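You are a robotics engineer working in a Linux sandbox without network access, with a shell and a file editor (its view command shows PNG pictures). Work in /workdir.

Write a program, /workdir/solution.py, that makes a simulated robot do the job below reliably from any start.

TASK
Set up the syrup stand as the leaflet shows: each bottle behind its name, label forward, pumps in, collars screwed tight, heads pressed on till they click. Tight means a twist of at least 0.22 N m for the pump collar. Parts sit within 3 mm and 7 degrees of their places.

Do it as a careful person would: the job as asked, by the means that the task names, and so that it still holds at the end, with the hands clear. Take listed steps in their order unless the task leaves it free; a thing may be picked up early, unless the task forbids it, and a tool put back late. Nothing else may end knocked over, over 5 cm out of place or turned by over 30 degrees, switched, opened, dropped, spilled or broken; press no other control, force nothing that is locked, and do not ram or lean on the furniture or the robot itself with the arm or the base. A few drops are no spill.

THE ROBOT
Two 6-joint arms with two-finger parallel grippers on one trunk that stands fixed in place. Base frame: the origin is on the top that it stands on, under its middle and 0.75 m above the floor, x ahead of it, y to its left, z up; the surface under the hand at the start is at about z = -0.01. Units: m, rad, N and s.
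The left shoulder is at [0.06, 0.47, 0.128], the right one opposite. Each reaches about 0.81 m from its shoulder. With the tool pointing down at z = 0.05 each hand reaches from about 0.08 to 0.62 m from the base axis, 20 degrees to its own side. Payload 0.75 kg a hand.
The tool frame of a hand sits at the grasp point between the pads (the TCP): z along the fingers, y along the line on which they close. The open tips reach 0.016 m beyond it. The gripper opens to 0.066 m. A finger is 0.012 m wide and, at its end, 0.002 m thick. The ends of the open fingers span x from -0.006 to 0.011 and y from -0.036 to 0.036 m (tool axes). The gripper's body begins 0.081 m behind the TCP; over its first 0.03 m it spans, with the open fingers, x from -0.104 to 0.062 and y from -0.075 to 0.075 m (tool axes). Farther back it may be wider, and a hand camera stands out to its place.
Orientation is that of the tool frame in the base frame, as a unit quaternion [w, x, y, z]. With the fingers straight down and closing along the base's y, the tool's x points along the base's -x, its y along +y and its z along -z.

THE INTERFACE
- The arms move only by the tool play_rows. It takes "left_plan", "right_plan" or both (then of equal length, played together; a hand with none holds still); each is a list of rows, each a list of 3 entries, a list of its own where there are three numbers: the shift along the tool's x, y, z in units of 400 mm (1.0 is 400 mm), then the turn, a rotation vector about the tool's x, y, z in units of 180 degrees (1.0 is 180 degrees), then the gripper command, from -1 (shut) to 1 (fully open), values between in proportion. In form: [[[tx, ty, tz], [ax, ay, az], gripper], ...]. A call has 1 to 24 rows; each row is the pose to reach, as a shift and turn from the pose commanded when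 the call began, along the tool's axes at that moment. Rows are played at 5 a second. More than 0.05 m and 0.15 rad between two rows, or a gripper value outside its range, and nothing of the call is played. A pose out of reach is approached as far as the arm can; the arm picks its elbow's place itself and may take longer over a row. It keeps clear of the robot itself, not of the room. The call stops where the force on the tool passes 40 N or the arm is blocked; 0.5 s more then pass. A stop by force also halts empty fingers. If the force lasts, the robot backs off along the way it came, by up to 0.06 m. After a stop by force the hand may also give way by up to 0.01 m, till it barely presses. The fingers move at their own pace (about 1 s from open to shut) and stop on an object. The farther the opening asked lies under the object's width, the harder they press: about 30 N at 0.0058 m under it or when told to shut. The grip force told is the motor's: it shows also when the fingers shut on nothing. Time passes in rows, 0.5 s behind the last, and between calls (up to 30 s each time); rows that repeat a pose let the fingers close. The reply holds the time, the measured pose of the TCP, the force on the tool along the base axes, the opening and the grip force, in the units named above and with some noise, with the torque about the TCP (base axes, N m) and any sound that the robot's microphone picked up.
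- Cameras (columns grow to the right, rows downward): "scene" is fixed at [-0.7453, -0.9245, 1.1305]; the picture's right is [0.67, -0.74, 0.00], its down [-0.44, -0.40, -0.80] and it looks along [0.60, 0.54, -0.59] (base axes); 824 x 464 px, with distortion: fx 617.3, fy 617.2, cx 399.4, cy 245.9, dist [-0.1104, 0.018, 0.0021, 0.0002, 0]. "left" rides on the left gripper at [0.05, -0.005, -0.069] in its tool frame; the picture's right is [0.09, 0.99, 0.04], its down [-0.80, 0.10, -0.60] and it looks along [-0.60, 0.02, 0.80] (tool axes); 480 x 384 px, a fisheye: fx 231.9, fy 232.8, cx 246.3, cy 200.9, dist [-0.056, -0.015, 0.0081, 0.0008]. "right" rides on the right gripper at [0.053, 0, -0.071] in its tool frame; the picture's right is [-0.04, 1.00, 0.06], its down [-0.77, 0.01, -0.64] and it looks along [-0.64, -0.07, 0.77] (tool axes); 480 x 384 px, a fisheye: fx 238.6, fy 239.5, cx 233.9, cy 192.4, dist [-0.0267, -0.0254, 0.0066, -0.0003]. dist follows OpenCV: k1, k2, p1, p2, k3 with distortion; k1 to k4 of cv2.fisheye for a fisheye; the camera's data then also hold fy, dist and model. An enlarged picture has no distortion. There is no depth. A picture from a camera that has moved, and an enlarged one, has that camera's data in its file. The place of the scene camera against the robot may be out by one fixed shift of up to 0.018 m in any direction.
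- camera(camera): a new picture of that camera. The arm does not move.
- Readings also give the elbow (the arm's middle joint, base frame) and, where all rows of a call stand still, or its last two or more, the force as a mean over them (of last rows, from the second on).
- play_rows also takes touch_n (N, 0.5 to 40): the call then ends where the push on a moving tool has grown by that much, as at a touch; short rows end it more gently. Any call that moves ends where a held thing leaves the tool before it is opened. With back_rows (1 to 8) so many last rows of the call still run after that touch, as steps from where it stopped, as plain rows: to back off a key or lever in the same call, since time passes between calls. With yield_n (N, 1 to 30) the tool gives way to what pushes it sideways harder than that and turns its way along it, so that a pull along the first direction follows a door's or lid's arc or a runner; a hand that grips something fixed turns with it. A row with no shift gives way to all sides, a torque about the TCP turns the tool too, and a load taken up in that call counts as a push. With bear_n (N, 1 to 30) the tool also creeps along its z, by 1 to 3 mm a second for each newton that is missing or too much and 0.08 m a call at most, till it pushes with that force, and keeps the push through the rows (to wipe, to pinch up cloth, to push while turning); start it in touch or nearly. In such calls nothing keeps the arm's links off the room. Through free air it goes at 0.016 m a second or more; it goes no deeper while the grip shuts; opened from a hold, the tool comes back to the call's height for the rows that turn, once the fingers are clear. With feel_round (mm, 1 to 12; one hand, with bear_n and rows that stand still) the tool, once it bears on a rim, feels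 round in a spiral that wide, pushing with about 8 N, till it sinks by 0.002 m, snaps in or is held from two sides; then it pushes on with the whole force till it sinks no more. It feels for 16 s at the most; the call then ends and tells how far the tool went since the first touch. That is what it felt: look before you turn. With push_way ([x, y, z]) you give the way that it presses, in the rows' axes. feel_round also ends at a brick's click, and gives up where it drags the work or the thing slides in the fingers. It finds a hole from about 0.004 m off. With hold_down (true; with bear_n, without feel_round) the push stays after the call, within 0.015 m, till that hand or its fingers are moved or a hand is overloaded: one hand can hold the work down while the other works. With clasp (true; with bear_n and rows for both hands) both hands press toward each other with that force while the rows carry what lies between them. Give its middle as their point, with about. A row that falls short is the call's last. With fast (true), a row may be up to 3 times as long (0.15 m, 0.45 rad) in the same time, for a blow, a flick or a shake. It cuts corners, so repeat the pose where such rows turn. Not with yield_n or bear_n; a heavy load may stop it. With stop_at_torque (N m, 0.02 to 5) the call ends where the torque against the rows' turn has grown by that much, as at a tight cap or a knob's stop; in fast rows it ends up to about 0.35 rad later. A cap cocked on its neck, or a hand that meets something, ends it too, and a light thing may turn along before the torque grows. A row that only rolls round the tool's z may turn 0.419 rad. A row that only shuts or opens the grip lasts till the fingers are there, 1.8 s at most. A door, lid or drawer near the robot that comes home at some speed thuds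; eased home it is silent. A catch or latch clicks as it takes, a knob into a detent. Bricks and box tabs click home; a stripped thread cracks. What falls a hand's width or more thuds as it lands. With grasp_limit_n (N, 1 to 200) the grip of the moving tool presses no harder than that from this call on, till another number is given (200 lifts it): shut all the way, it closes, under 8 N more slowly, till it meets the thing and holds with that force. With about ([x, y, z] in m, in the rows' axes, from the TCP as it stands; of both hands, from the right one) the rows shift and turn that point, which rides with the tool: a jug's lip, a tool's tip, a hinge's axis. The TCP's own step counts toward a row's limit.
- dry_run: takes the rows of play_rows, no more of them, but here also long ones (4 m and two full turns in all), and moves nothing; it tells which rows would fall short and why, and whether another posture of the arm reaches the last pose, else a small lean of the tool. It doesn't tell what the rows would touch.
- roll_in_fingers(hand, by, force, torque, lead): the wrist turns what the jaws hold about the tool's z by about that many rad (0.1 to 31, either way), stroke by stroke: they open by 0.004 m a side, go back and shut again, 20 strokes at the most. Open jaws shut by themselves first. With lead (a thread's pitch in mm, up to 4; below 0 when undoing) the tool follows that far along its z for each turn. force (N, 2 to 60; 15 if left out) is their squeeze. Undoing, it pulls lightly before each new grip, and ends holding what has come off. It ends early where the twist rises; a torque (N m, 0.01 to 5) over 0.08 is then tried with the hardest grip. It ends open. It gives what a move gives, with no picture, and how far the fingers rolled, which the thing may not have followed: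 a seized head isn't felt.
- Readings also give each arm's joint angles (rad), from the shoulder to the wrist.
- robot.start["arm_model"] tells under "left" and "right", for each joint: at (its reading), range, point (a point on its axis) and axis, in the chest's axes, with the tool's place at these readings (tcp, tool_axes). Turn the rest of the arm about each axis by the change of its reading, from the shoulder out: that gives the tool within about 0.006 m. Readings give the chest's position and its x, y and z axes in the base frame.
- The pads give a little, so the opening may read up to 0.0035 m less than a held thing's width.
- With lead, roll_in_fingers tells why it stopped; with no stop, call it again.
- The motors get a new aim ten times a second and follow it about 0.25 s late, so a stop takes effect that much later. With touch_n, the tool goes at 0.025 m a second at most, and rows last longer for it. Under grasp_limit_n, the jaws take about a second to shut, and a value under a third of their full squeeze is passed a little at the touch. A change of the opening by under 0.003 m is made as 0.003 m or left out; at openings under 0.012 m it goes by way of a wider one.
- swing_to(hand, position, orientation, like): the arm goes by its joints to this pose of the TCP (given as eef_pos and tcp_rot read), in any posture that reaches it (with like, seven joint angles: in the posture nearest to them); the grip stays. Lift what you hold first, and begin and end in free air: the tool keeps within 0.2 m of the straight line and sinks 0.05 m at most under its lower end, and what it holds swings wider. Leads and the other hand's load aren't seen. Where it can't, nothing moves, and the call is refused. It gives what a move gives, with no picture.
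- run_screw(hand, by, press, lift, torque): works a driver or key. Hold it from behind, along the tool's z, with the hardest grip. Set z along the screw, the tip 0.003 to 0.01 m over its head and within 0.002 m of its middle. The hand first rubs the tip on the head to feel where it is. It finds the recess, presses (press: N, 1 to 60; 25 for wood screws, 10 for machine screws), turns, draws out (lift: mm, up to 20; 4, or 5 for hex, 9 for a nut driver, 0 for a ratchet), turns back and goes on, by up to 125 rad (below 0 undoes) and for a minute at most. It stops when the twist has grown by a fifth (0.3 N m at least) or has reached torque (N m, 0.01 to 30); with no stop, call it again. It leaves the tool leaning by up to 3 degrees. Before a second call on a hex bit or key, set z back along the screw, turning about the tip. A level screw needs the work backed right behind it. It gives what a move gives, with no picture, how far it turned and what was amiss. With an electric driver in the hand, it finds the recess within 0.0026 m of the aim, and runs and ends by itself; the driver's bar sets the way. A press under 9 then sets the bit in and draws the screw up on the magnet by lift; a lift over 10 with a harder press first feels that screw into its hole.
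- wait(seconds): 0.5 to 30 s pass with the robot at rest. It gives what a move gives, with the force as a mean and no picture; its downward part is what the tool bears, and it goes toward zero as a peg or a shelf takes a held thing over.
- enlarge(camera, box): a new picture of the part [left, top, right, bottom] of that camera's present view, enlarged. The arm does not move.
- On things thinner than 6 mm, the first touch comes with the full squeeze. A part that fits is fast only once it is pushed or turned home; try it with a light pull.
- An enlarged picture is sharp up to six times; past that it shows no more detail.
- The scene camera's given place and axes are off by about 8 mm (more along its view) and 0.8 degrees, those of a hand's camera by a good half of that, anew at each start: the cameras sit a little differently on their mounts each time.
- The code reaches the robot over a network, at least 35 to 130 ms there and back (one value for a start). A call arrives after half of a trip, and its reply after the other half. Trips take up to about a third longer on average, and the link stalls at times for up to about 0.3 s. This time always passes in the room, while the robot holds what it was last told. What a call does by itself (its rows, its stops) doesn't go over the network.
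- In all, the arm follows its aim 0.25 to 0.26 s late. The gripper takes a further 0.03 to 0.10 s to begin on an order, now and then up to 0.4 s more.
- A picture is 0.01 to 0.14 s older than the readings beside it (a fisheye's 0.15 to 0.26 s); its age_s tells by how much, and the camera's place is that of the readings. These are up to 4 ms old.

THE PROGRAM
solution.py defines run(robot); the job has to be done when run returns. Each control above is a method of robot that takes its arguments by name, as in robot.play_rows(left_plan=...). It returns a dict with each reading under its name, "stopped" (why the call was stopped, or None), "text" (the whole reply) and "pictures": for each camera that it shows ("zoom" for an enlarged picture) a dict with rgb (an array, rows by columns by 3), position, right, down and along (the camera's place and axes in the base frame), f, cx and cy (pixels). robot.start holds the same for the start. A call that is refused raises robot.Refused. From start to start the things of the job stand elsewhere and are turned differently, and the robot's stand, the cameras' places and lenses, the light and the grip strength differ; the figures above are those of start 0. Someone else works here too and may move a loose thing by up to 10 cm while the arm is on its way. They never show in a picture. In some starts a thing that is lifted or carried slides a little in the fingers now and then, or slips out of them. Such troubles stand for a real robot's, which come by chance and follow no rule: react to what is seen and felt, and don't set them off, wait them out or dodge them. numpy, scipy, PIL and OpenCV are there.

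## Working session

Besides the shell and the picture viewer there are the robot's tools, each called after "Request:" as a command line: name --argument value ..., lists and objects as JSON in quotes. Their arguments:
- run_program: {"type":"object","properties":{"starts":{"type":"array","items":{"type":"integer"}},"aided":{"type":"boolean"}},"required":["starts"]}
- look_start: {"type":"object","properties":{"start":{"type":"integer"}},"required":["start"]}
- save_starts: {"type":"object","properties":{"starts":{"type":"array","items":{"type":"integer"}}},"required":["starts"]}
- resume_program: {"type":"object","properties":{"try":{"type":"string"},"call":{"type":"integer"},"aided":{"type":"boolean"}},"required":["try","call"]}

Start 0 reads:
time_s: 0.0
left_eef_pos: [0.3356, 0.108, 0.2412]
left_tcp_rot: [-0.005, 0.003, 1.0, 0.007]
left_contact_force: [-0.5, -0.9, 0.2]
left_ft_torque: [0.0, 0.0, -0.03]
left_finger_gap: 0.066
left_grasp_force: 0.1
left_joint angles: [0.92, 0.368, 0.0, 1.021, 0.002, 1.772, 0.915]
left_elbow: [0.159, 0.34, 0.3869]
right_eef_pos: [0.3503, -0.2255, 0.2208]
right_tcp_rot: [-0.006, -0.002, 1.0, -0.005]
right_contact_force: [0.8, 0.5, -0.4]
right_ft_torque: [0.02, -0.01, 0.0]
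right_finger_gap: 0.066
right_grasp_force: 0.0
right_joint angles: [0.7, 0.079, 0.0, 1.499, 0.0, 1.583, 0.695]
right_elbow: [0.123, -0.4171, 0.4219]
chest position: [0.0002, 0.0, 0.128]
chest axes: [[1.0, 0.0001, 0.0], [-0.0001, 1.0, 0.0], [0.0, 0.0, 1.0]]
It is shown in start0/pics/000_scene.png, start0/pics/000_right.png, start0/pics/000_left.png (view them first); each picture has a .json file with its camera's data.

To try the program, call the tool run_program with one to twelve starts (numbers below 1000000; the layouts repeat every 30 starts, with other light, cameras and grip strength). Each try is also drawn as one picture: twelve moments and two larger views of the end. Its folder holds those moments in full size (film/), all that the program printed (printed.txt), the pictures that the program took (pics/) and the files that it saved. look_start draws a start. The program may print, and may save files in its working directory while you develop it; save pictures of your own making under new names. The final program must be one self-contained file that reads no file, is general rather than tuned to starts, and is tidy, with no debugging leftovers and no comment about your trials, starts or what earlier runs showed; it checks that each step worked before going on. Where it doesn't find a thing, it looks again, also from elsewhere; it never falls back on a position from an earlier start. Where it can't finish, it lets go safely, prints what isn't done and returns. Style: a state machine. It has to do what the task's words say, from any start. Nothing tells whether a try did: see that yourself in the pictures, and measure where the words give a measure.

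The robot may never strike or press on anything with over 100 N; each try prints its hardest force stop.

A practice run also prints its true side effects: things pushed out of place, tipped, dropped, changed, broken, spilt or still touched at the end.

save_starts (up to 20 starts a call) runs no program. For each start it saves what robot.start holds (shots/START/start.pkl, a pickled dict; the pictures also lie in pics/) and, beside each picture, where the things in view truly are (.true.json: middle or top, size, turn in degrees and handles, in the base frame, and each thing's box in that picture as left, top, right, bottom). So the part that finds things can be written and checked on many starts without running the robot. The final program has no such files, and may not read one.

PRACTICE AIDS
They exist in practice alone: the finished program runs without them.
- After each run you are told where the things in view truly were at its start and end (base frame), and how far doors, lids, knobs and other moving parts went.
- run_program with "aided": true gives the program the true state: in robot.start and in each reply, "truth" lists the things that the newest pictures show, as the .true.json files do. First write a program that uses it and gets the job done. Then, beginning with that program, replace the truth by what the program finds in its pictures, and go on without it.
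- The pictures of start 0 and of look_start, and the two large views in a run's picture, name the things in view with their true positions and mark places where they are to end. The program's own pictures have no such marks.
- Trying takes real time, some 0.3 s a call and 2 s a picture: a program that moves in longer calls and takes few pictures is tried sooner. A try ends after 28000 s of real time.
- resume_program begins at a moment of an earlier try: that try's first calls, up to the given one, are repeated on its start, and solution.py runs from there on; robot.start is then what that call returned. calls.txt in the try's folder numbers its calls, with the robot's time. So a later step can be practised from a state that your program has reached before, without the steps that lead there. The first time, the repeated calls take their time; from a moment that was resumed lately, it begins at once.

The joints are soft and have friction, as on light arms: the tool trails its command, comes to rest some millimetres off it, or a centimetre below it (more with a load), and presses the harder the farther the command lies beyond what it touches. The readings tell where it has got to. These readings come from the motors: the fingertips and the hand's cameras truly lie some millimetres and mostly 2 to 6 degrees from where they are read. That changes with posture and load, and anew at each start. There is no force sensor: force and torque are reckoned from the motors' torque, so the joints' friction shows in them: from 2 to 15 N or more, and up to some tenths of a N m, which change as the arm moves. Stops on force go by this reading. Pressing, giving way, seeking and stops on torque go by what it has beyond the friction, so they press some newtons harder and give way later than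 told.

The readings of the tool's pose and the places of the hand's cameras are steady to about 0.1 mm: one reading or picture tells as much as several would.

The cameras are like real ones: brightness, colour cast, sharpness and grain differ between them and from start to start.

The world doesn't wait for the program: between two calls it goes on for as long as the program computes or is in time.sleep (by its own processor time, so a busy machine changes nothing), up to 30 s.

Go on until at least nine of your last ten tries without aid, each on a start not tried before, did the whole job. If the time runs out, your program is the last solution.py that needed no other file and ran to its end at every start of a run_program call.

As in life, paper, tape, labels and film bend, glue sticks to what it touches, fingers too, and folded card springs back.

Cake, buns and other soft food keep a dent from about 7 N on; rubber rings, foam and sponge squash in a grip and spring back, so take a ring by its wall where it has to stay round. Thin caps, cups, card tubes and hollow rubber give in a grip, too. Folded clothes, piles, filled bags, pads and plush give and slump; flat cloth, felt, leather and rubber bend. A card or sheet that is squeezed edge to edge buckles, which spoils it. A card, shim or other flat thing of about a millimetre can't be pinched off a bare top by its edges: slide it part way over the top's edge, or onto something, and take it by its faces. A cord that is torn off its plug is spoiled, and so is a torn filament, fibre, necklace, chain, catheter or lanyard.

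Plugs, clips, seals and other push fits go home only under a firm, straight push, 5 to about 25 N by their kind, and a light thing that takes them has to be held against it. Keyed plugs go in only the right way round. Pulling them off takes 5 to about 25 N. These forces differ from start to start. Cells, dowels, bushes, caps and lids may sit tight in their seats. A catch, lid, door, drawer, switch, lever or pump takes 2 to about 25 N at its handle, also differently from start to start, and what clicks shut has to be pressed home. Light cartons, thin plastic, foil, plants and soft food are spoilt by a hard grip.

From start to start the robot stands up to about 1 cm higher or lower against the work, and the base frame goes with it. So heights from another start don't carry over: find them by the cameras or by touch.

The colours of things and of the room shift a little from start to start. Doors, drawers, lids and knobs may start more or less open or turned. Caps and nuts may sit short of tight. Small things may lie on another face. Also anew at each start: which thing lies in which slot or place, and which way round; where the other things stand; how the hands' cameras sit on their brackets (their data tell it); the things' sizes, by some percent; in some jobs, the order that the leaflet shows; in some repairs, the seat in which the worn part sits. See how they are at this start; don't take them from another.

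```bash
cd /workdir && ls -laR . | head -50 && cat start0/pics/*.json; nproc; free -g; python3 -c "import cv2, scipy, numpy; print(cv2.__version__, scipy.__version__, numpy.__version__)"; pip list 2>/dev/null
```

```text
.:
total 16
drwxr-xr-x  4 agent agent 4096 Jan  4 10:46 .
drwxr-xr-x 22 root  root  4096 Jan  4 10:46 ..
drwxr-xr-x  2 agent agent 4096 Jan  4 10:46 pics
drwxr-xr-x  3 agent agent 4096 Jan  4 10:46 start0

./pics:
total 8
drwxr-xr-x 2 agent agent 4096 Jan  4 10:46 .
drwxr-xr-x 4 agent agent 4096 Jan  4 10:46 ..

./start0:
total 12
drwxr-xr-x 3 agent agent 4096 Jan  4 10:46 .
drwxr-xr-x 4 agent agent 4096 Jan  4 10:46 ..
drwxr-xr-x 2 agent agent 4096 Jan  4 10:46 pics

./start0/pics:
total 1140
drwxr-xr-x 2 agent agent   4096 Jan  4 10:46 .
drwxr-xr-x 3 agent agent   4096 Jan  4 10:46 ..
-rw-r--r-- 1 agent agent    274 Jan  1  1970 000_left.json
-rw-r--r-- 1 agent agent 282192 Jan  1  1970 000_left.png
-rw-r--r-- 1 agent agent    277 Jan  1  1970 000_right.json
-rw-r--r-- 1 agent agent 286881 Jan  1  1970 000_right.png
-rw-r--r-- 1 agent agent    275 Jan  1  1970 000_scene.json
-rw-r--r-- 1 agent agent 570324 Jan  1  1970 000_scene.png
{"position": [0.2851, 0.1024, 0.3093], "right": [-0.0872, 0.9958, -0.0276], "down": [0.8017, 0.0866, 0.5914], "along": [0.5913, 0.0294, -0.8059], "f": 231.9, "cx": 246.3, "cy": 200.9, "fy": 232.8, "dist": [-0.056, -0.015, 0.0081, 0.0008], "model": "fisheye", "age_s": 0.196}{"position": [0.2987, -0.2253, 0.2922], "right": [0.0325, 0.9971, -0.0687], "down": [0.7762, 0.018, 0.6303], "along": [0.6297, -0.0738, -0.7733], "f": 238.6, "cx": 233.9, "cy": 192.4, "fy": 239.5, "dist": [-0.0267, -0.0254, 0.0066, -0.0003], "model": "fisheye", "age_s": 0.212}{"position": [-0.7453, -0.9245, 1.1305], "right": [0.6678, -0.7444, 0.0], "down":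 [-0.4425, -0.397, -0.8041], "along": [0.5985, 0.537, -0.5945], "f": 617.3, "cx": 399.4, "cy": 245.9, "fy": 617.2, "dist": [-0.1104, 0.018, 0.0021, 0.0002, 0], "model": "radial", "age_s": 0.047}2
               total        used        free      shared  buff/cache   available
Mem:               3           0           3           0           0           3
Swap:              0           0           0
4.12.0 1.16.1 2.3.5
```

View /workdir/start0/pics/000_scene.png

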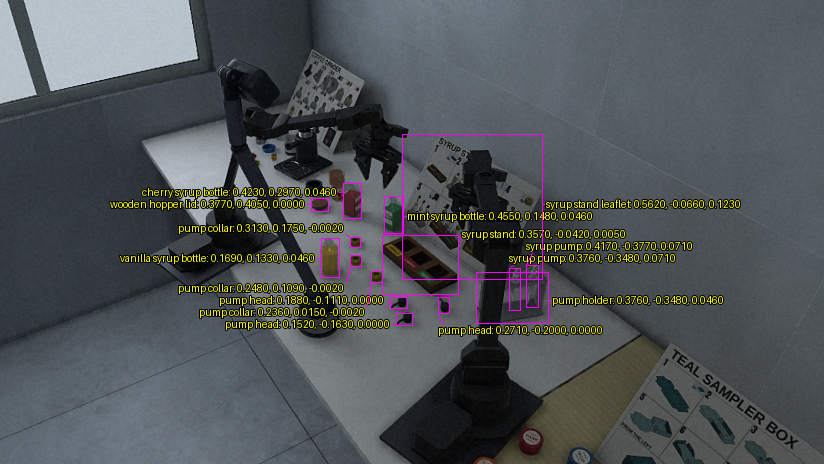

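View /workdir/start0/pics/000_right.png

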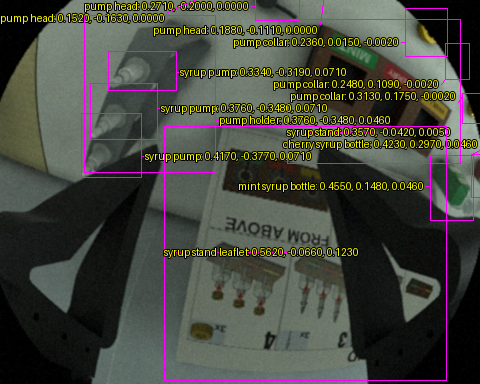

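View /workdir/start0/pics/000_left.png

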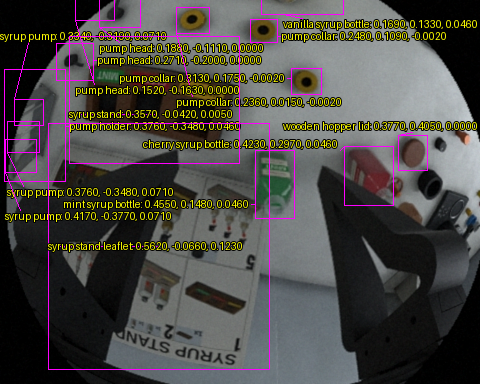

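Request:
save_starts --starts '[0,1,2,3,4,5,6,7,8,9,10,11,12,13,14,15,16,17,18,19]'

```text
shots/0: start.pkl, pics/000_scene.true.json, pics/000_right.true.json, pics/000_left.true.json
shots/1: start.pkl, pics/000_scene.true.json, pics/000_right.true.json, pics/000_left.true.json
shots/2: start.pkl, pics/000_scene.true.json, pics/000_right.true.json, pics/000_left.true.json
shots/3: start.pkl, pics/000_scene.true.json, pics/000_right.true.json, pics/000_left.true.json
shots/4: start.pkl, pics/000_scene.true.json, pics/000_right.true.json, pics/000_left.true.json
shots/5: start.pkl, pics/000_scene.true.json, pics/000_right.true.json, pics/000_left.true.json
shots/6: start.pkl, pics/000_scene.true.json, pics/000_right.true.json, pics/000_left.true.json
shots/7: start.pkl, pics/000_scene.true.json, pics/000_right.true.json, pics/000_left.true.json
shots/8: start.pkl, pics/000_scene.true.json, pics/000_right.true.json, pics/000_left.true.json
shots/9: start.pkl, pics/000_scene.true.json, pics/000_right.true.json, pics/000_left.true.json
shots/10: start.pkl, pics/000_scene.true.json, pics/000_right.true.json, pics/000_left.true.json
shots/11: start.pkl, pics/000_scene.true.json, pics/000_right.true.json, pics/000_left.true.json
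shots/12: start.pkl, pics/000_scene.true.json, pics/000_right.true.json, pics/000_left.true.json
shots/13: start.pkl, pics/000_scene.true.json, pics/000_right.true.json, pics/000_left.true.json
shots/14: start.pkl, pics/000_scene.true.json, pics/000_right.true.json, pics/000_left.true.json
shots/15: start.pkl, pics/000_scene.true.json, pics/000_right.true.json, pics/000_left.true.json
shots/16: start.pkl, pics/000_scene.true.json, pics/000_right.true.json, pics/000_left.true.json
shots/17: start.pkl, pics/000_scene.true.json, pics/000_right.true.json, pics/000_left.true.json
shots/18: start.pkl, pics/000_scene.true.json, pics/000_right.true.json, pics/000_left.true.json
shots/19: start.pkl, pics/000_scene.true.json, pics/000_right.true.json, pics/000_left.true.json
```

Request:
look_start --start 1

```text
time_s: 0.0
left_eef_pos: [0.2882, 0.0074, 0.2286]
left_tcp_rot: [-0.004, 0.002, 1.0, 0.008]
left_contact_force: [0.2, 0.1, 0.4]
left_ft_torque: [-0.01, 0.0, -0.03]
left_finger_gap: 0.066
left_grasp_force: 0.1
left_joint angles: [1.112, 0.714, 0.0, 0.471, 0.002, 1.976, 1.107]
left_elbow: [0.167, 0.2532, 0.316]
right_eef_pos: [0.3953, -0.4707, 0.2225]
right_tcp_rot: [-0.008, 0.0, 1.0, 0.001]
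right_contact_force: [1.0, -0.1, -0.1]
right_ft_torque: [0.03, 0.05, -0.01]
right_finger_gap: 0.066
right_grasp_force: 0.1
right_joint angles: [-0.003, -0.07, 0.0, 1.67, 0.002, 1.557, -0.003]
right_elbow: [0.0989, -0.4699, 0.4309]
chest position: [0.0001, -0.0001, 0.128]
chest axes: [[1.0, 0.0, 0.0], [0.0, 1.0, 0.0], [0.0, 0.0, 1.0]]
pictures: runs/002_start1/pics/000_scene.png, runs/002_start1/pics/000_right.png, runs/002_start1/pics/000_left.png
```

```bash
cd /workdir && ls shots/0 shots/0/pics; python3 -c "
import json
for c in ['scene','right','left']:
    d=json.load(open(f'shots/0/pics/000_{c}.true.json'))
    print(c, type(d))
    for x in (d if isinstance(d,list) else d.items()): print(x)
import pickle
s=pickle.load(open('shots/0/start.pkl','rb'))
for k,v in s.items():
    if k!='pictures': print(k,v)
for k,v in s['pictures'].items():
    print(k,{a:(b if a!='rgb' else b.shape) for a,b in v.items()})
"
```

```text
shots/0:
pics
start.pkl

shots/0/pics:
000_left.json
000_left.png
000_left.true.json
000_right.json
000_right.png
000_right.true.json
000_scene.json
000_scene.png
000_scene.true.json
scene <class 'dict'>
('time_s', 0.0)
('things', [{'name': 'vanilla syrup bottle', 'centre': [0.169, 0.133, 0.046], 'size': [0.048, 0.048, 0.113], 'yaw': -138.0, 'tilt': 0, 'foot_top_z': [-0.01, 0.103], 'box': [321, 238, 339, 277]}, {'name': 'syrup pump', 'centre': [0.334, -0.319, 0.071], 'size': [0.025, 0.025, 0.14], 'yaw': -47.0, 'tilt': 0, 'foot_top_z': [0.001, 0.142]}, {'name': 'cherry syrup bottle', 'centre': [0.423, 0.297, 0.046], 'size': [0.048, 0.048, 0.113], 'yaw': 12.0, 'tilt': 0, 'foot_top_z': [-0.01, 0.103], 'box': [343, 183, 361, 218]}, {'name': 'syrup pump', 'centre': [0.376, -0.348, 0.071], 'size': [0.025, 0.025, 0.14], 'yaw': 18.0, 'tilt': 0, 'foot_top_z':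 [0.001, 0.142], 'box': [509, 268, 520, 310]}, {'name': 'mint syrup bottle', 'centre': [0.455, 0.148, 0.046], 'size': [0.048, 0.048, 0.113], 'yaw': -90.0, 'tilt': 0, 'foot_top_z': [-0.01, 0.103], 'box': [384, 196, 403, 233]}, {'name': 'syrup pump', 'centre': [0.417, -0.377, 0.071], 'size': [0.025, 0.025, 0.14], 'yaw': -29.0, 'tilt': 0, 'foot_top_z': [0.001, 0.142], 'box': [526, 265, 538, 307]}, {'name': 'pump collar', 'centre': [0.313, 0.175, -0.002], 'size': [0.033, 0.033, 0.016], 'yaw': -119.0, 'tilt': 0, 'foot_top_z': [-0.01, 0.006], 'box': [350, 237, 360, 247]}, {'name': 'pump head', 'centre': [0.271, -0.2, 0.0], 'size': [0.024, 0.052, 0.02], 'yaw': 152.0, 'tilt': 0, 'foot_top_z': [-0.01, 0.01], 'box': [438, 297, 449, 313]}, {'name': 'pump collar', 'centre': [0.248, 0.109, -0.002], 'size': [0.033, 0.033, 0.016], 'yaw': -18.0, 'tilt': 0, 'foot_top_z': [-0.01, 0.006], 'box': [350, 255, 361, 266]}, {'name': 'pump head', 'centre': [0.188, -0.111, 0.0], 'size': [0.024, 0.052, 0.02], 'yaw': -100.0, 'tilt': 0, 'foot_top_z': [-0.01, 0.01], 'box': [390, 297, 407, 308]}, {'name': 'pump collar', 'centre': [0.236, 0.015, -0.002], 'size': [0.033, 0.033, 0.016], 'yaw': -126.0, 'tilt': 0, 'foot_top_z': [-0.01, 0.006], 'box': [371, 271, 382, 282]}, {'name': 'pump head', 'centre': [0.152, -0.163, 0.0], 'size': [0.024, 0.052, 0.02], 'yaw': -98.0, 'tilt': 0, 'foot_top_z': [-0.01, 0.01], 'box': [396, 313, 412, 325]}, {'name': 'pump holder', 'centre': [0.376, -0.348, 0.046], 'size': [0.17, 0.066, 0.111], 'yaw': -35.0, 'tilt': 0, 'foot_top_z': [-0.01, 0.101], 'box': [476, 272, 548, 323]}, {'name': 'syrup stand', 'centre': [0.357, -0.042, 0.005], 'size': [0.236, 0.098, 0.03], 'yaw': -102.0, 'tilt': 0, 'foot_top_z': [-0.01, 0.02], 'box': [382, 235, 458, 294]}, {'name': 'syrup stand leaflet',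 'centre': [0.562, -0.066, 0.123], 'size': [0.42, 0.193, 0.265], 'yaw': -100.0, 'tilt': 0, 'foot_top_z': [-0.01, 0.255], 'box': [402, 134, 542, 279]}, {'name': 'wooden hopper lid', 'centre': [0.377, 0.405, 0.0], 'size': [0.056, 0.056, 0.02], 'yaw': -111.0, 'tilt': 0, 'foot_top_z': [-0.01, 0.01], 'box': [311, 198, 328, 211]}])
right <class 'dict'>
('time_s', 0.0)
('things', [{'name': 'vanilla syrup bottle', 'centre': [0.169, 0.133, 0.046], 'size': [0.048, 0.048, 0.113], 'yaw': -138.0, 'tilt': 0, 'foot_top_z': [-0.01, 0.103]}, {'name': 'syrup pump', 'centre': [0.334, -0.319, 0.071], 'size': [0.025, 0.025, 0.14], 'yaw': -47.0, 'tilt': 0, 'foot_top_z': [0.001, 0.142], 'box': [108, 51, 176, 90]}, {'name': 'cherry syrup bottle', 'centre': [0.423, 0.297, 0.046], 'size': [0.048, 0.048, 0.113], 'yaw': 12.0, 'tilt': 0, 'foot_top_z': [-0.01, 0.103], 'box': [471, 154, 487, 197]}, {'name': 'syrup pump', 'centre': [0.376, -0.348, 0.071], 'size': [0.025, 0.025, 0.14], 'yaw': 18.0, 'tilt': 0, 'foot_top_z': [0.001, 0.142], 'box': [90, 83, 157, 139]}, {'name': 'mint syrup bottle', 'centre': [0.455, 0.148, 0.046], 'size': [0.048, 0.048, 0.113], 'yaw': -90.0, 'tilt': 0, 'foot_top_z': [-0.01, 0.103], 'box': [430, 155, 473, 220]}, {'name': 'syrup pump', 'centre': [0.417, -0.377, 0.071], 'size': [0.025, 0.025, 0.14], 'yaw': -29.0, 'tilt': 0, 'foot_top_z': [0.001, 0.142], 'box': [81, 113, 141, 177]}, {'name': 'pump collar', 'centre': [0.313, 0.175, -0.002], 'size': [0.033, 0.033, 0.016], 'yaw': -119.0, 'tilt': 0, 'foot_top_z': [-0.01, 0.006], 'box': [462, 93, 481, 123]}, {'name': 'pump head', 'centre': [0.271, -0.2, 0.0], 'size': [0.024, 0.052, 0.02], 'yaw': 152.0, 'tilt': 0, 'foot_top_z': [-0.01, 0.01], 'box': [255, -10, 299, 20]}, {'name': 'pump collar', 'centre': [0.248, 0.109, -0.002], 'size':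 [0.033, 0.033, 0.016], 'yaw': -18.0, 'tilt': 0, 'foot_top_z': [-0.01, 0.006], 'box': [445, 43, 469, 79]}, {'name': 'pump head', 'centre': [0.188, -0.111, 0.0], 'size': [0.024, 0.052, 0.02], 'yaw': -100.0, 'tilt': 0, 'foot_top_z': [-0.01, 0.01], 'box': [324, -50, 381, -5]}, {'name': 'pump collar', 'centre': [0.236, 0.015, -0.002], 'size': [0.033, 0.033, 0.016], 'yaw': -126.0, 'tilt': 0, 'foot_top_z': [-0.01, 0.006], 'box': [405, 8, 447, 56]}, {'name': 'pump head', 'centre': [0.152, -0.163, 0.0], 'size': [0.024, 0.052, 0.02], 'yaw': -98.0, 'tilt': 0, 'foot_top_z': [-0.01, 0.01], 'box': [298, -56, 321, -46]}, {'name': 'pump holder', 'centre': [0.376, -0.348, 0.046], 'size': [0.17, 0.066, 0.111], 'yaw': -35.0, 'tilt': 0, 'foot_top_z': [-0.01, 0.101], 'box': [84, 15, 215, 172]}, {'name': 'syrup stand', 'centre': [0.357, -0.042, 0.005], 'size': [0.236, 0.098, 0.03], 'yaw': -102.0, 'tilt': 0, 'foot_top_z': [-0.01, 0.02], 'box': [287, 19, 460, 163]}, {'name': 'syrup stand leaflet', 'centre': [0.562, -0.066, 0.123], 'size': [0.42, 0.193, 0.265], 'yaw': -100.0, 'tilt': 0, 'foot_top_z': [-0.01, 0.255], 'box': [164, 126, 446, 380]}, {'name': 'wooden hopper lid', 'centre': [0.377, 0.405, 0.0], 'size': [0.056, 0.056, 0.02], 'yaw': -111.0, 'tilt': 0, 'foot_top_z': [-0.01, 0.01]}])
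left <class 'dict'>
('time_s', 0.0)
('things', [{'name': 'vanilla syrup bottle', 'centre': [0.169, 0.133, 0.046], 'size': [0.048, 0.048, 0.113], 'yaw': -138.0, 'tilt': 0, 'foot_top_z': [-0.01, 0.103], 'box': [261, -42, 343, 14]}, {'name': 'syrup pump', 'centre': [0.334, -0.319, 0.071], 'size': [0.025, 0.025, 0.14], 'yaw': -47.0, 'tilt': 0, 'foot_top_z': [0.001, 0.142], 'box': [14, 99, 43, 125]}, {'name': 'cherry syrup bottle', 'centre': [0.423, 0.297, 0.046], 'size': [0.048, 0.048, 0.113], 'yaw': 12.0, 'tilt': 0, 'foot_top_z': [-0.01, 0.103], 'box': [344, 146, 393, 205]}, {'name': 'syrup pump', 'centre': [0.376, -0.348, 0.071], 'size': [0.025, 0.025, 0.14], 'yaw': 18.0, 'tilt': 0, 'foot_top_z': [0.001, 0.142], 'box': [7, 121, 39, 152]}, {'name': 'mint syrup bottle', 'centre': [0.455, 0.148, 0.046], 'size': [0.048, 0.048, 0.113], 'yaw': -90.0, 'tilt': 0, 'foot_top_z': [-0.01, 0.103], 'box': [255, 150, 294, 218]}, {'name': 'syrup pump', 'centre': [0.417, -0.377, 0.071], 'size': [0.025, 0.025, 0.14], 'yaw': -29.0, 'tilt': 0, 'foot_top_z': [0.001, 0.142], 'box': [5, 139, 36, 172]}, {'name': 'pump collar', 'centre': [0.313, 0.175, -0.002], 'size': [0.033, 0.033, 0.016], 'yaw': -119.0, 'tilt': 0, 'foot_top_z': [-0.01, 0.006], 'box': [291, 68, 321, 94]}, {'name': 'pump head', 'centre': [0.271, -0.2, 0.0], 'size': [0.024, 0.052, 0.02], 'yaw': 152.0, 'tilt': 0, 'foot_top_z': [-0.01, 0.01], 'box': [56, 43, 93, 80]}, {'name': 'pump collar', 'centre': [0.248, 0.109, -0.002], 'size': [0.033, 0.033, 0.016], 'yaw': -18.0, 'tilt': 0, 'foot_top_z': [-0.01, 0.006], 'box': [250, 19, 277, 42]}, {'name': 'pump head', 'centre': [0.188, -0.111, 0.0], 'size': [0.024, 0.052, 0.02], 'yaw': -100.0, 'tilt': 0, 'foot_top_z': [-0.01, 0.01], 'box': [99, -15, 140, 27]}, {'name': 'pump collar', 'centre':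 [0.236, 0.015, -0.002], 'size': [0.033, 0.033, 0.016], 'yaw': -126.0, 'tilt': 0, 'foot_top_z': [-0.01, 0.006], 'box': [176, 7, 209, 33]}, {'name': 'pump head', 'centre': [0.152, -0.163, 0.0], 'size': [0.024, 0.052, 0.02], 'yaw': -98.0, 'tilt': 0, 'foot_top_z': [-0.01, 0.01], 'box': [75, -16, 114, 20]}, {'name': 'pump holder', 'centre': [0.376, -0.348, 0.046], 'size': [0.17, 0.066, 0.111], 'yaw': -35.0, 'tilt': 0, 'foot_top_z': [-0.01, 0.101], 'box': [4, 69, 65, 181]}, {'name': 'syrup stand', 'centre': [0.357, -0.042, 0.005], 'size': [0.236, 0.098, 0.03], 'yaw': -102.0, 'tilt': 0, 'foot_top_z': [-0.01, 0.02], 'box': [69, 36, 239, 163]}, {'name': 'syrup stand leaflet', 'centre': [0.562, -0.066, 0.123], 'size': [0.42, 0.193, 0.265], 'yaw': -100.0, 'tilt': 0, 'foot_top_z': [-0.01, 0.255], 'box': [48, 123, 269, 369]}, {'name': 'wooden hopper lid', 'centre': [0.377, 0.405, 0.0], 'size': [0.056, 0.056, 0.02], 'yaw': -111.0, 'tilt': 0, 'foot_top_z': [-0.01, 0.01], 'box': [398, 135, 427, 170]}])
stopped None
text time_s: 0.0
left_eef_pos: [0.3356, 0.108, 0.2412]
left_tcp_rot: [-0.005, 0.003, 1.0, 0.007]
left_contact_force: [-0.5, -0.9, 0.2]
left_ft_torque: [0.0, 0.0, -0.03]
left_finger_gap: 0.066
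left_grasp_force: 0.1
left_joint angles: [0.92, 0.368, 0.0, 1.021, 0.002, 1.772, 0.915]
left_elbow: [0.159, 0.34, 0.3869]
right_eef_pos: [0.3503, -0.2255, 0.2208]
right_tcp_rot: [-0.006, -0.002, 1.0, -0.005]
right_contact_force: [0.8, 0.5, -0.4]
right_ft_torque: [0.02, -0.01, 0.0]
right_finger_gap: 0.066
right_grasp_force: 0.0
right_joint angles: [0.7, 0.079, 0.0, 1.499, 0.0, 1.583, 0.695]
right_elbow: [0.123, -0.4171, 0.4219]
chest position: [0.0002, 0.0, 0.128]
chest axes: [[1.0, 0.0001, 0.0], [-0.0001, 1.0, 0.0], [0.0, 0.0, 1.0]]
time_s 0.0
left_eef_pos [0.3356, 0.108, 0.2412]
left_tcp_rot [-0.005, 0.003, 1.0, 0.007]
left_contact_force [-0.5, -0.9, 0.2]
left_ft_torque [0.0, 0.0, -0.03]
left_finger_gap 0.066
left_grasp_force 0.1
left_joint angles [0.92, 0.368, 0.0, 1.021, 0.002, 1.772, 0.915]
left_elbow [0.159, 0.34, 0.3869]
right_eef_pos [0.3503, -0.2255, 0.2208]
right_tcp_rot [-0.006, -0.002, 1.0, -0.005]
right_contact_force [0.8, 0.5, -0.4]
right_ft_torque [0.02, -0.01, 0.0]
right_finger_gap 0.066
right_grasp_force 0.0
right_joint angles [0.7, 0.079, 0.0, 1.499, 0.0, 1.583, 0.695]
right_elbow [0.123, -0.4171, 0.4219]
chest position [0.0002, 0.0, 0.128]
chest axes [[1.0, 0.0001, 0.0], [-0.0001, 1.0, 0.0], [0.0, 0.0, 1.0]]
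arm_model {'left': {'at': [0.91961, 0.36774, 0.0, 1.02049, 0.00105, 1.77116, 0.91438], 'range': [[-3.05433, 3.05433], [-1.81514, 1.22173], [0.0, 0.0], [0.03491, 3.10669], [-3.05433, 3.05433], [-1.8326, 2.19911], [-3.05433, 3.05433]], 'point': [[0.06, 0.47, -0.048], [0.06, 0.47, 0.0], [0.06, 0.47, 0.0], [0.159, 0.34, 0.2586], [0.2782, 0.1836, 0.2949], [0.3378, 0.1054, 0.313], [0.3366, 0.1068, 0.2083]], 'axis': [[0.0, 0.0, -1.0], [0.7954, 0.6061, 0.0], [0.0, 0.0, 0.0], [0.7954, 0.6061, 0.0], [-0.596, 0.7822, -0.1816], [0.7955, 0.6059, -0.001], [0.0116, -0.0135, 0.9998]], 'slides': [False, False, False, False, False, False, False], 'tcp': [0.3356, 0.1081, 0.1133], 'tool_axes': [[-0.9999, 0.0046, 0.0109], [0.0048, 0.9999, 0.0135], [-0.0108, 0.0135, -0.9999]]}, 'right': {'at': [0.6997, 0.07819, 0.0, 1.49871, 0.0, 1.58214, 0.69412], 'range': [[-3.05433, 3.05433], [-1.81514, 1.22173], [0.0, 0.0], [0.03491, 3.10669], [-3.05433, 3.05433], [-1.8326, 2.19911], [-3.05433, 3.05433]], 'point': [[0.06, -0.47, -0.048], [0.06, -0.47, 0.0], [0.06, -0.47, 0.0], [0.1234, -0.4167, 0.2945], [0.2764, -0.2879, 0.2932], [0.3529, -0.2235, 0.2926], [0.3515, -0.2247, 0.1879]], 'axis': [[0.0, 0.0, 1.0], [-0.644, 0.765, 0.0], [0.0, 0.0, 0.0], [-0.644, 0.765, 0.0], [0.765, 0.644, -0.0063], [-0.644, 0.765, 0.0], [-0.0135, -0.0114, -0.9998]], 'slides': [False, False, False, False, False, False, False], 'tcp': [0.3502, -0.2257, 0.0929], 'tool_axes': [[-0.9999, -0.0048, 0.0128], [-0.0049, 0.9999, -0.0113], [-0.0127, -0.0114, -0.9999]]}}
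scene {'position': array([-0.7453, -0.9245,  1.1305]), 'right': array([ 0.6678, -0.7444,  0.    ]), 'down': array([-0.4425, -0.397 , -0.8041]), 'along': array([ 0.5985,  0.537 , -0.5945]), 'f': 617.3, 'cx': 399.4, 'cy': 245.9, 'fy': 617.2, 'dist': array([-0.1104,  0.018 ,  0.0021,  0.0002,  0.    ]), 'model': 'radial', 'age_s': 0.047, 'rgb': (464, 824, 3)}
right {'position': array([ 0.2987, -0.2253,  0.2922]), 'right': array([ 0.0325,  0.9971, -0.0687]), 'down': array([0.7762, 0.018 , 0.6303]), 'along': array([ 0.6297, -0.0738, -0.7733]), 'f': 238.6, 'cx': 233.9, 'cy': 192.4, 'fy': 239.5, 'dist': array([-0.0267, -0.0254,  0.0066, -0.0003]), 'model': 'fisheye', 'age_s': 0.212, 'rgb': (384, 480, 3)}
left {'position': array([0.2851, 0.1024, 0.3093]), 'right': array([-0.0872,  0.9958, -0.0276]), 'down': array([0.8017, 0.0866, 0.5914]), 'along': array([ 0.5913,  0.0294, -0.8059]), 'f': 231.9, 'cx': 246.3, 'cy': 200.9, 'fy': 232.8, 'dist': array([-0.056 , -0.015 ,  0.0081,  0.0008]), 'model': 'fisheye', 'age_s': 0.196, 'rgb': (384, 480, 3)}
```

View /workdir/runs/002_start1/pics/000_scene.png

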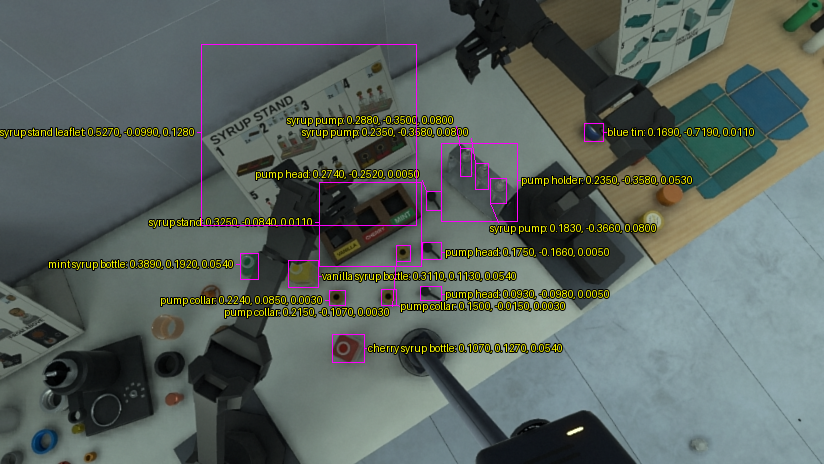

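Request:
save_starts --starts '[20,21,22,23,24,25,26,27,28,29,30,31,32,33,34,35,36,37,38,39]'

```text
shots/20: start.pkl, pics/000_scene.true.json, pics/000_right.true.json, pics/000_left.true.json
shots/21: start.pkl, pics/000_scene.true.json, pics/000_right.true.json, pics/000_left.true.json
shots/22: start.pkl, pics/000_scene.true.json, pics/000_right.true.json, pics/000_left.true.json
shots/23: start.pkl, pics/000_scene.true.json, pics/000_right.true.json, pics/000_left.true.json
shots/24: start.pkl, pics/000_scene.true.json, pics/000_right.true.json, pics/000_left.true.json
shots/25: start.pkl, pics/000_scene.true.json, pics/000_right.true.json, pics/000_left.true.json
shots/26: start.pkl, pics/000_scene.true.json, pics/000_right.true.json, pics/000_left.true.json
shots/27: start.pkl, pics/000_scene.true.json, pics/000_right.true.json, pics/000_left.true.json
shots/28: start.pkl, pics/000_scene.true.json, pics/000_right.true.json, pics/000_left.true.json
shots/29: start.pkl, pics/000_scene.true.json, pics/000_right.true.json, pics/000_left.true.json
shots/30: start.pkl, pics/000_scene.true.json, pics/000_right.true.json, pics/000_left.true.json
shots/31: start.pkl, pics/000_scene.true.json, pics/000_right.true.json, pics/000_left.true.json
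shots/32: start.pkl, pics/000_scene.true.json, pics/000_right.true.json, pics/000_left.true.json
shots/33: start.pkl, pics/000_scene.true.json, pics/000_right.true.json, pics/000_left.true.json
shots/34: start.pkl, pics/000_scene.true.json, pics/000_right.true.json, pics/000_left.true.json
shots/35: start.pkl, pics/000_scene.true.json, pics/000_right.true.json, pics/000_left.true.json
shots/36: start.pkl, pics/000_scene.true.json, pics/000_right.true.json, pics/000_left.true.json
shots/37: start.pkl, pics/000_scene.true.json, pics/000_right.true.json, pics/000_left.true.json
shots/38: start.pkl, pics/000_scene.true.json, pics/000_right.true.json, pics/000_left.true.json
shots/39: start.pkl, pics/000_scene.true.json, pics/000_right.true.json, pics/000_left.true.json
```

```bash
cd /workdir && mkdir -p tmp && cat > tmp/mont.py <<'E'
import cv2,sys,numpy as np
def mont(ims,cols,w=None,labels=None):
    if w: ims=[cv2.resize(i,(w,int(i.shape[0]*w/i.shape[1])),interpolation=cv2.INTER_AREA if w<i.shape[1] else cv2.INTER_CUBIC) for i in ims]
    H=max(i.shape[0] for i in ims);W=max(i.shape[1] for i in ims)
    rows=(len(ims)+cols-1)//cols
    M=np.zeros((rows*H,cols*W,3),np.uint8)
    for k,i in enumerate(ims):
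        r,c=divmod(k,cols); M[r*H:r*H+i.shape[0],c*W:c*W+i.shape[1]]=i
        if labels: cv2.putText(M,str(labels[k]),(c*W+3,r*H+14),0,0.5,(0,255,255),1)
    return M
if __name__=='__main__':
    out,cols,w=sys.argv[1],int(sys.argv[2]),int(sys.argv[3])
    fs=sys.argv[4:]
    cv2.imwrite(out,mont([cv2.imread(f) for f in fs],cols,w,['/'.join(f.replace('/pics','').split('/')[-2:])[-30:] for f in fs]))
E
python3 tmp/mont.py tmp/a.png 3 620 $(for i in $(seq 2 13); do echo shots/$i/pics/000_scene.png; done)
python3 -c "
import json,pickle
for s in range(40):
    p=pickle.load(open(f'shots/{s}/start.pkl','rb'))
    c=p['pictures']['scene']
    print(s,c['position'],c['along'],c['f'],c['rgb'].shape,p['pictures']['left']['rgb'].shape,p['pictures']['left']['f'],p['pictures']['left']['model'],p['left_eef_pos'],p['right_eef_pos'])
"
```

```text
0 [-0.7453 -0.9245  1.1305] [ 0.5985  0.537  -0.5945] 617.3 (464, 824, 3) (384, 480, 3) 231.9 fisheye [0.3356, 0.108, 0.2412] [0.3503, -0.2255, 0.2208]
1 [0.0214 0.0137 1.0062] [ 0.2052 -0.1578 -0.9659] 419.7 (464, 824, 3) (384, 480, 3) 221.4 fisheye [0.2882, 0.0074, 0.2286] [0.3953, -0.4707, 0.2225]
2 [-0.0784 -0.1029  0.9609] [ 0.2458  0.1626 -0.9556] 533.3 (464, 824, 3) (384, 480, 3) 220.8 fisheye [0.3295, 0.1246, 0.2264] [0.3258, -0.1352, 0.2586]
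3 [-0.038  -0.1144  0.9416] [ 0.3305  0.1251 -0.9355] 575.8 (464, 824, 3) (384, 480, 3) 227.0 fisheye [0.3253, 0.1361, 0.2606] [0.3591, -0.212, 0.2304]
4 [-0.2946 -0.7952  0.9869] [ 0.4783  0.5678 -0.6699] 593.2 (464, 824, 3) (384, 480, 3) 214.9 fisheye [0.3506, 0.0409, 0.2291] [0.3685, -0.3239, 0.2301]
5 [-0.2451 -0.4201  0.7824] [ 0.4626  0.4463 -0.766 ] 570.1 (464, 824, 3) (384, 480, 3) 224.2 fisheye [0.2841, 0.0442, 0.2712] [0.3082, -0.1722, 0.2762]
6 [0.1128 0.1832 0.9765] [ 0.0942 -0.1619 -0.9823] 463.7 (464, 824, 3) (384, 480, 3) 230.1 fisheye [0.3151, 0.1579, 0.2245] [0.3145, -0.1598, 0.2253]
7 [-0.1189  0.1972  0.9854] [ 0.343  -0.1269 -0.9307] 564.4 (464, 824, 3) (384, 480, 3) 229.3 fisheye [0.3288, 0.1282, 0.2255] [0.3586, -0.2114, 0.2259]
8 [-0.1052  0.2283  1.0338] [ 0.3753 -0.1862 -0.908 ] 587.3 (464, 824, 3) (384, 480, 3) 222.0 fisheye [0.3955, 0.4709, 0.2259] [0.354, -0.2973, 0.2321]
9 [ 0.0628 -0.1194  0.9899] [ 0.215   0.0424 -0.9757] 593.2 (464, 824, 3) (384, 480, 3) 221.8 fisheye [0.3468, 0.0638, 0.2256] [0.4012, -0.3054, 0.2514]
10 [-0.0528  0.1791  0.9643] [ 0.2645 -0.2228 -0.9383] 529.3 (464, 824, 3) (384, 480, 3) 216.0 fisheye [0.3456, 0.0709, 0.2287] [0.3253, -0.2617, 0.2519]
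11 [-0.1045 -0.2242  1.4443] [ 0.2887  0.093  -0.9529] 570.1 (464, 824, 3) (384, 480, 3) 230.8 fisheye [0.3947, 0.4693, 0.2025] [0.2765, -0.3142, 0.3402]
12 [-0.2328  0.0306  1.403 ] [ 0.3547 -0.0315 -0.9345] 581.5 (464, 824, 3) (384, 480, 3) 237.1 fisheye [0.3949, 0.4694, 0.203] [0.3626, -0.4737, 0.318]
13 [-0.0304  0.0824  0.9244] [ 0.3232 -0.0401 -0.9455] 548.2 (464, 824, 3) (384, 480, 3) 235.6 fisheye [0.3239, 0.2639, 0.2505] [0.3477, -0.0596, 0.2217]
14 [-0.1826  0.6082  1.1249] [ 0.3194 -0.4765 -0.8191] 605.1 (464, 824, 3) (384, 480, 3) 222.7 fisheye [0.3438, 0.0748, 0.2268] [0.3028, -0.1812, 0.2553]
15 [ 0.0055 -0.1882  0.9572] [ 0.2225  0.1801 -0.9582] 489.0 (464, 824, 3) (384, 480, 3) 237.0 fisheye [0.3286, 0.1274, 0.2323] [0.3336, -0.1137, 0.2324]
16 [-0.0455  0.0351  1.3728] [ 0.222  -0.0178 -0.9749] 617.3 (464, 824, 3) (384, 480, 3) 226.3 fisheye [0.328, 0.1281, 0.2338] [0.3233, -0.1407, 0.2341]
17 [-0.0736  0.0257  1.3576] [ 0.2489 -0.0309 -0.968 ] 587.3 (464, 824, 3) (384, 480, 3) 223.3 fisheye [0.3305, 0.1222, 0.229] [0.3164, -0.1552, 0.2294]
18 [-0.0633  0.1851  1.1078] [ 0.4544 -0.1616 -0.876 ] 558.8 (464, 824, 3) (384, 480, 3) 227.1 fisheye [0.3949, 0.4695, 0.2028] [0.28, -0.3581, 0.3511]
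19 [ 0.0811 -0.1697  0.9473] [ 0.2544  0.2119 -0.9436] 471.9 (464, 824, 3) (384, 480, 3) 242.0 fisheye [0.3283, 0.127, 0.2232] [0.2746, -0.0877, 0.2801]
20 [-0.2995 -0.5363  0.6798] [ 0.5349  0.5946 -0.6002] 570.1 (464, 824, 3) (384, 480, 3) 218.4 fisheye [0.3488, 0.0516, 0.2276] [0.3541, -0.2199, 0.2287]
21 [-0.1481 -0.0853  1.2916] [ 0.3092 -0.0281 -0.9506] 581.5 (464, 824, 3) (384, 480, 3) 234.4 fisheye [0.3494, 0.0485, 0.2312] [0.289, -0.2038, 0.3113]
22 [-0.9461 -1.3726  1.2288] [ 0.5963  0.6099 -0.522 ] 605.1 (464, 824, 3) (384, 480, 3) 226.2 fisheye [0.3391, 0.0957, 0.2515] [0.3517, -0.2242, 0.2228]
23 [-0.1132 -0.1127  0.9415] [ 0.4187  0.0756 -0.905 ] 558.8 (464, 824, 3) (384, 480, 3) 230.8 fisheye [0.3417, 0.0832, 0.2217] [0.321, -0.2661, 0.2232]
24 [-0.0271 -0.2146  1.0455] [ 0.3451  0.1695 -0.9231] 527.3 (464, 824, 3) (384, 480, 3) 229.0 fisheye [0.396, 0.4694, 0.2731] [0.3087, -0.4414, 0.2798]
25 [-0.258  -0.4597  0.7069] [ 0.49    0.556  -0.6714] 512.9 (464, 824, 3) (384, 480, 3) 226.1 fisheye [0.2855, 0.0402, 0.2587] [0.3023, -0.1828, 0.2673]
26 [-0.1149 -0.1503  0.9355] [ 0.3787  0.0889 -0.9212] 599.1 (464, 824, 3) (384, 480, 3) 226.1 fisheye [0.3475, 0.0543, 0.2297] [0.3382, -0.2437, 0.2318]
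27 [0.0206 0.2624 1.0775] [ 0.332  -0.2944 -0.8962] 605.1 (464, 824, 3) (384, 480, 3) 232.8 fisheye [0.3967, 0.4705, 0.2822] [0.2977, -0.33, 0.2885]
28 [-0.0506  0.0748  1.0607] [ 0.3762 -0.1087 -0.9201] 527.9 (464, 824, 3) (384, 480, 3) 220.6 fisheye [0.3958, 0.4695, 0.2542] [0.3405, -0.3758, 0.259]
29 [ 0.0639 -0.2448  0.9542] [ 0.2075  0.1484 -0.9669] 534.6 (464, 824, 3) (384, 480, 3) 234.1 fisheye [0.3386, 0.0974, 0.2575] [0.3142, -0.1616, 0.2856]
30 [-0.3936 -0.7663  1.4945] [ 0.4073  0.4277 -0.807 ] 564.4 (464, 824, 3) (384, 480, 3) 219.1 fisheye [0.3413, 0.087, 0.2203] [0.2998, -0.1864, 0.3001]
31 [ 0.0329 -0.0064  1.0111] [ 0.1924 -0.1335 -0.9722] 443.6 (464, 824, 3) (384, 480, 3) 221.1 fisheye [0.2876, 0.0174, 0.2288] [0.3952, -0.4707, 0.2225]
32 [-0.0583 -0.1075  0.9658] [ 0.2086  0.1707 -0.963 ] 546.4 (464, 824, 3) (384, 480, 3) 226.7 fisheye [0.2745, 0.0891, 0.283] [0.3123, -0.1645, 0.2262]
33 [ 0.0435 -0.4923  0.8177] [ 0.2643  0.5599 -0.7853] 617.3 (464, 824, 3) (384, 480, 3) 226.9 fisheye [0.331, 0.1203, 0.2296] [0.2711, -0.0989, 0.2855]
34 [-0.0607 -0.2766  1.351 ] [ 0.2754  0.1485 -0.9498] 611.2 (464, 824, 3) (384, 480, 3) 223.2 fisheye [0.3471, 0.0627, 0.2288] [0.3271, -0.2601, 0.2792]
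35 [-0.2769 -0.3647  0.7968] [ 0.4961  0.3927 -0.7744] 553.9 (464, 824, 3) (384, 480, 3) 220.7 fisheye [0.3456, 0.0653, 0.2278] [0.2846, -0.2098, 0.304]
36 [ 0.0679 -0.1894  0.9522] [ 0.2129  0.2144 -0.9533] 407.7 (464, 824, 3) (384, 480, 3) 214.2 fisheye [0.3283, 0.1274, 0.2243] [0.3343, -0.1119, 0.2241]
37 [-0.2351  0.2717  1.3074] [ 0.3486 -0.1536 -0.9246] 611.2 (464, 824, 3) (384, 480, 3) 231.6 fisheye [0.3323, 0.1163, 0.2249] [0.3625, -0.2058, 0.2262]
38 [-0.0292 -0.1789  0.9725] [ 0.2667  0.0768 -0.9607] 514.5 (464, 824, 3) (384, 480, 3) 237.1 fisheye [0.2878, 0.0083, 0.23] [0.4111, -0.4039, 0.2321]
39 [-0.0231 -0.0616  0.9694] [ 0.2545 -0.054  -0.9656] 503.2 (464, 824, 3) (384, 480, 3) 218.4 fisheye [0.348, 0.057, 0.2253] [0.3442, -0.235, 0.2547]
```

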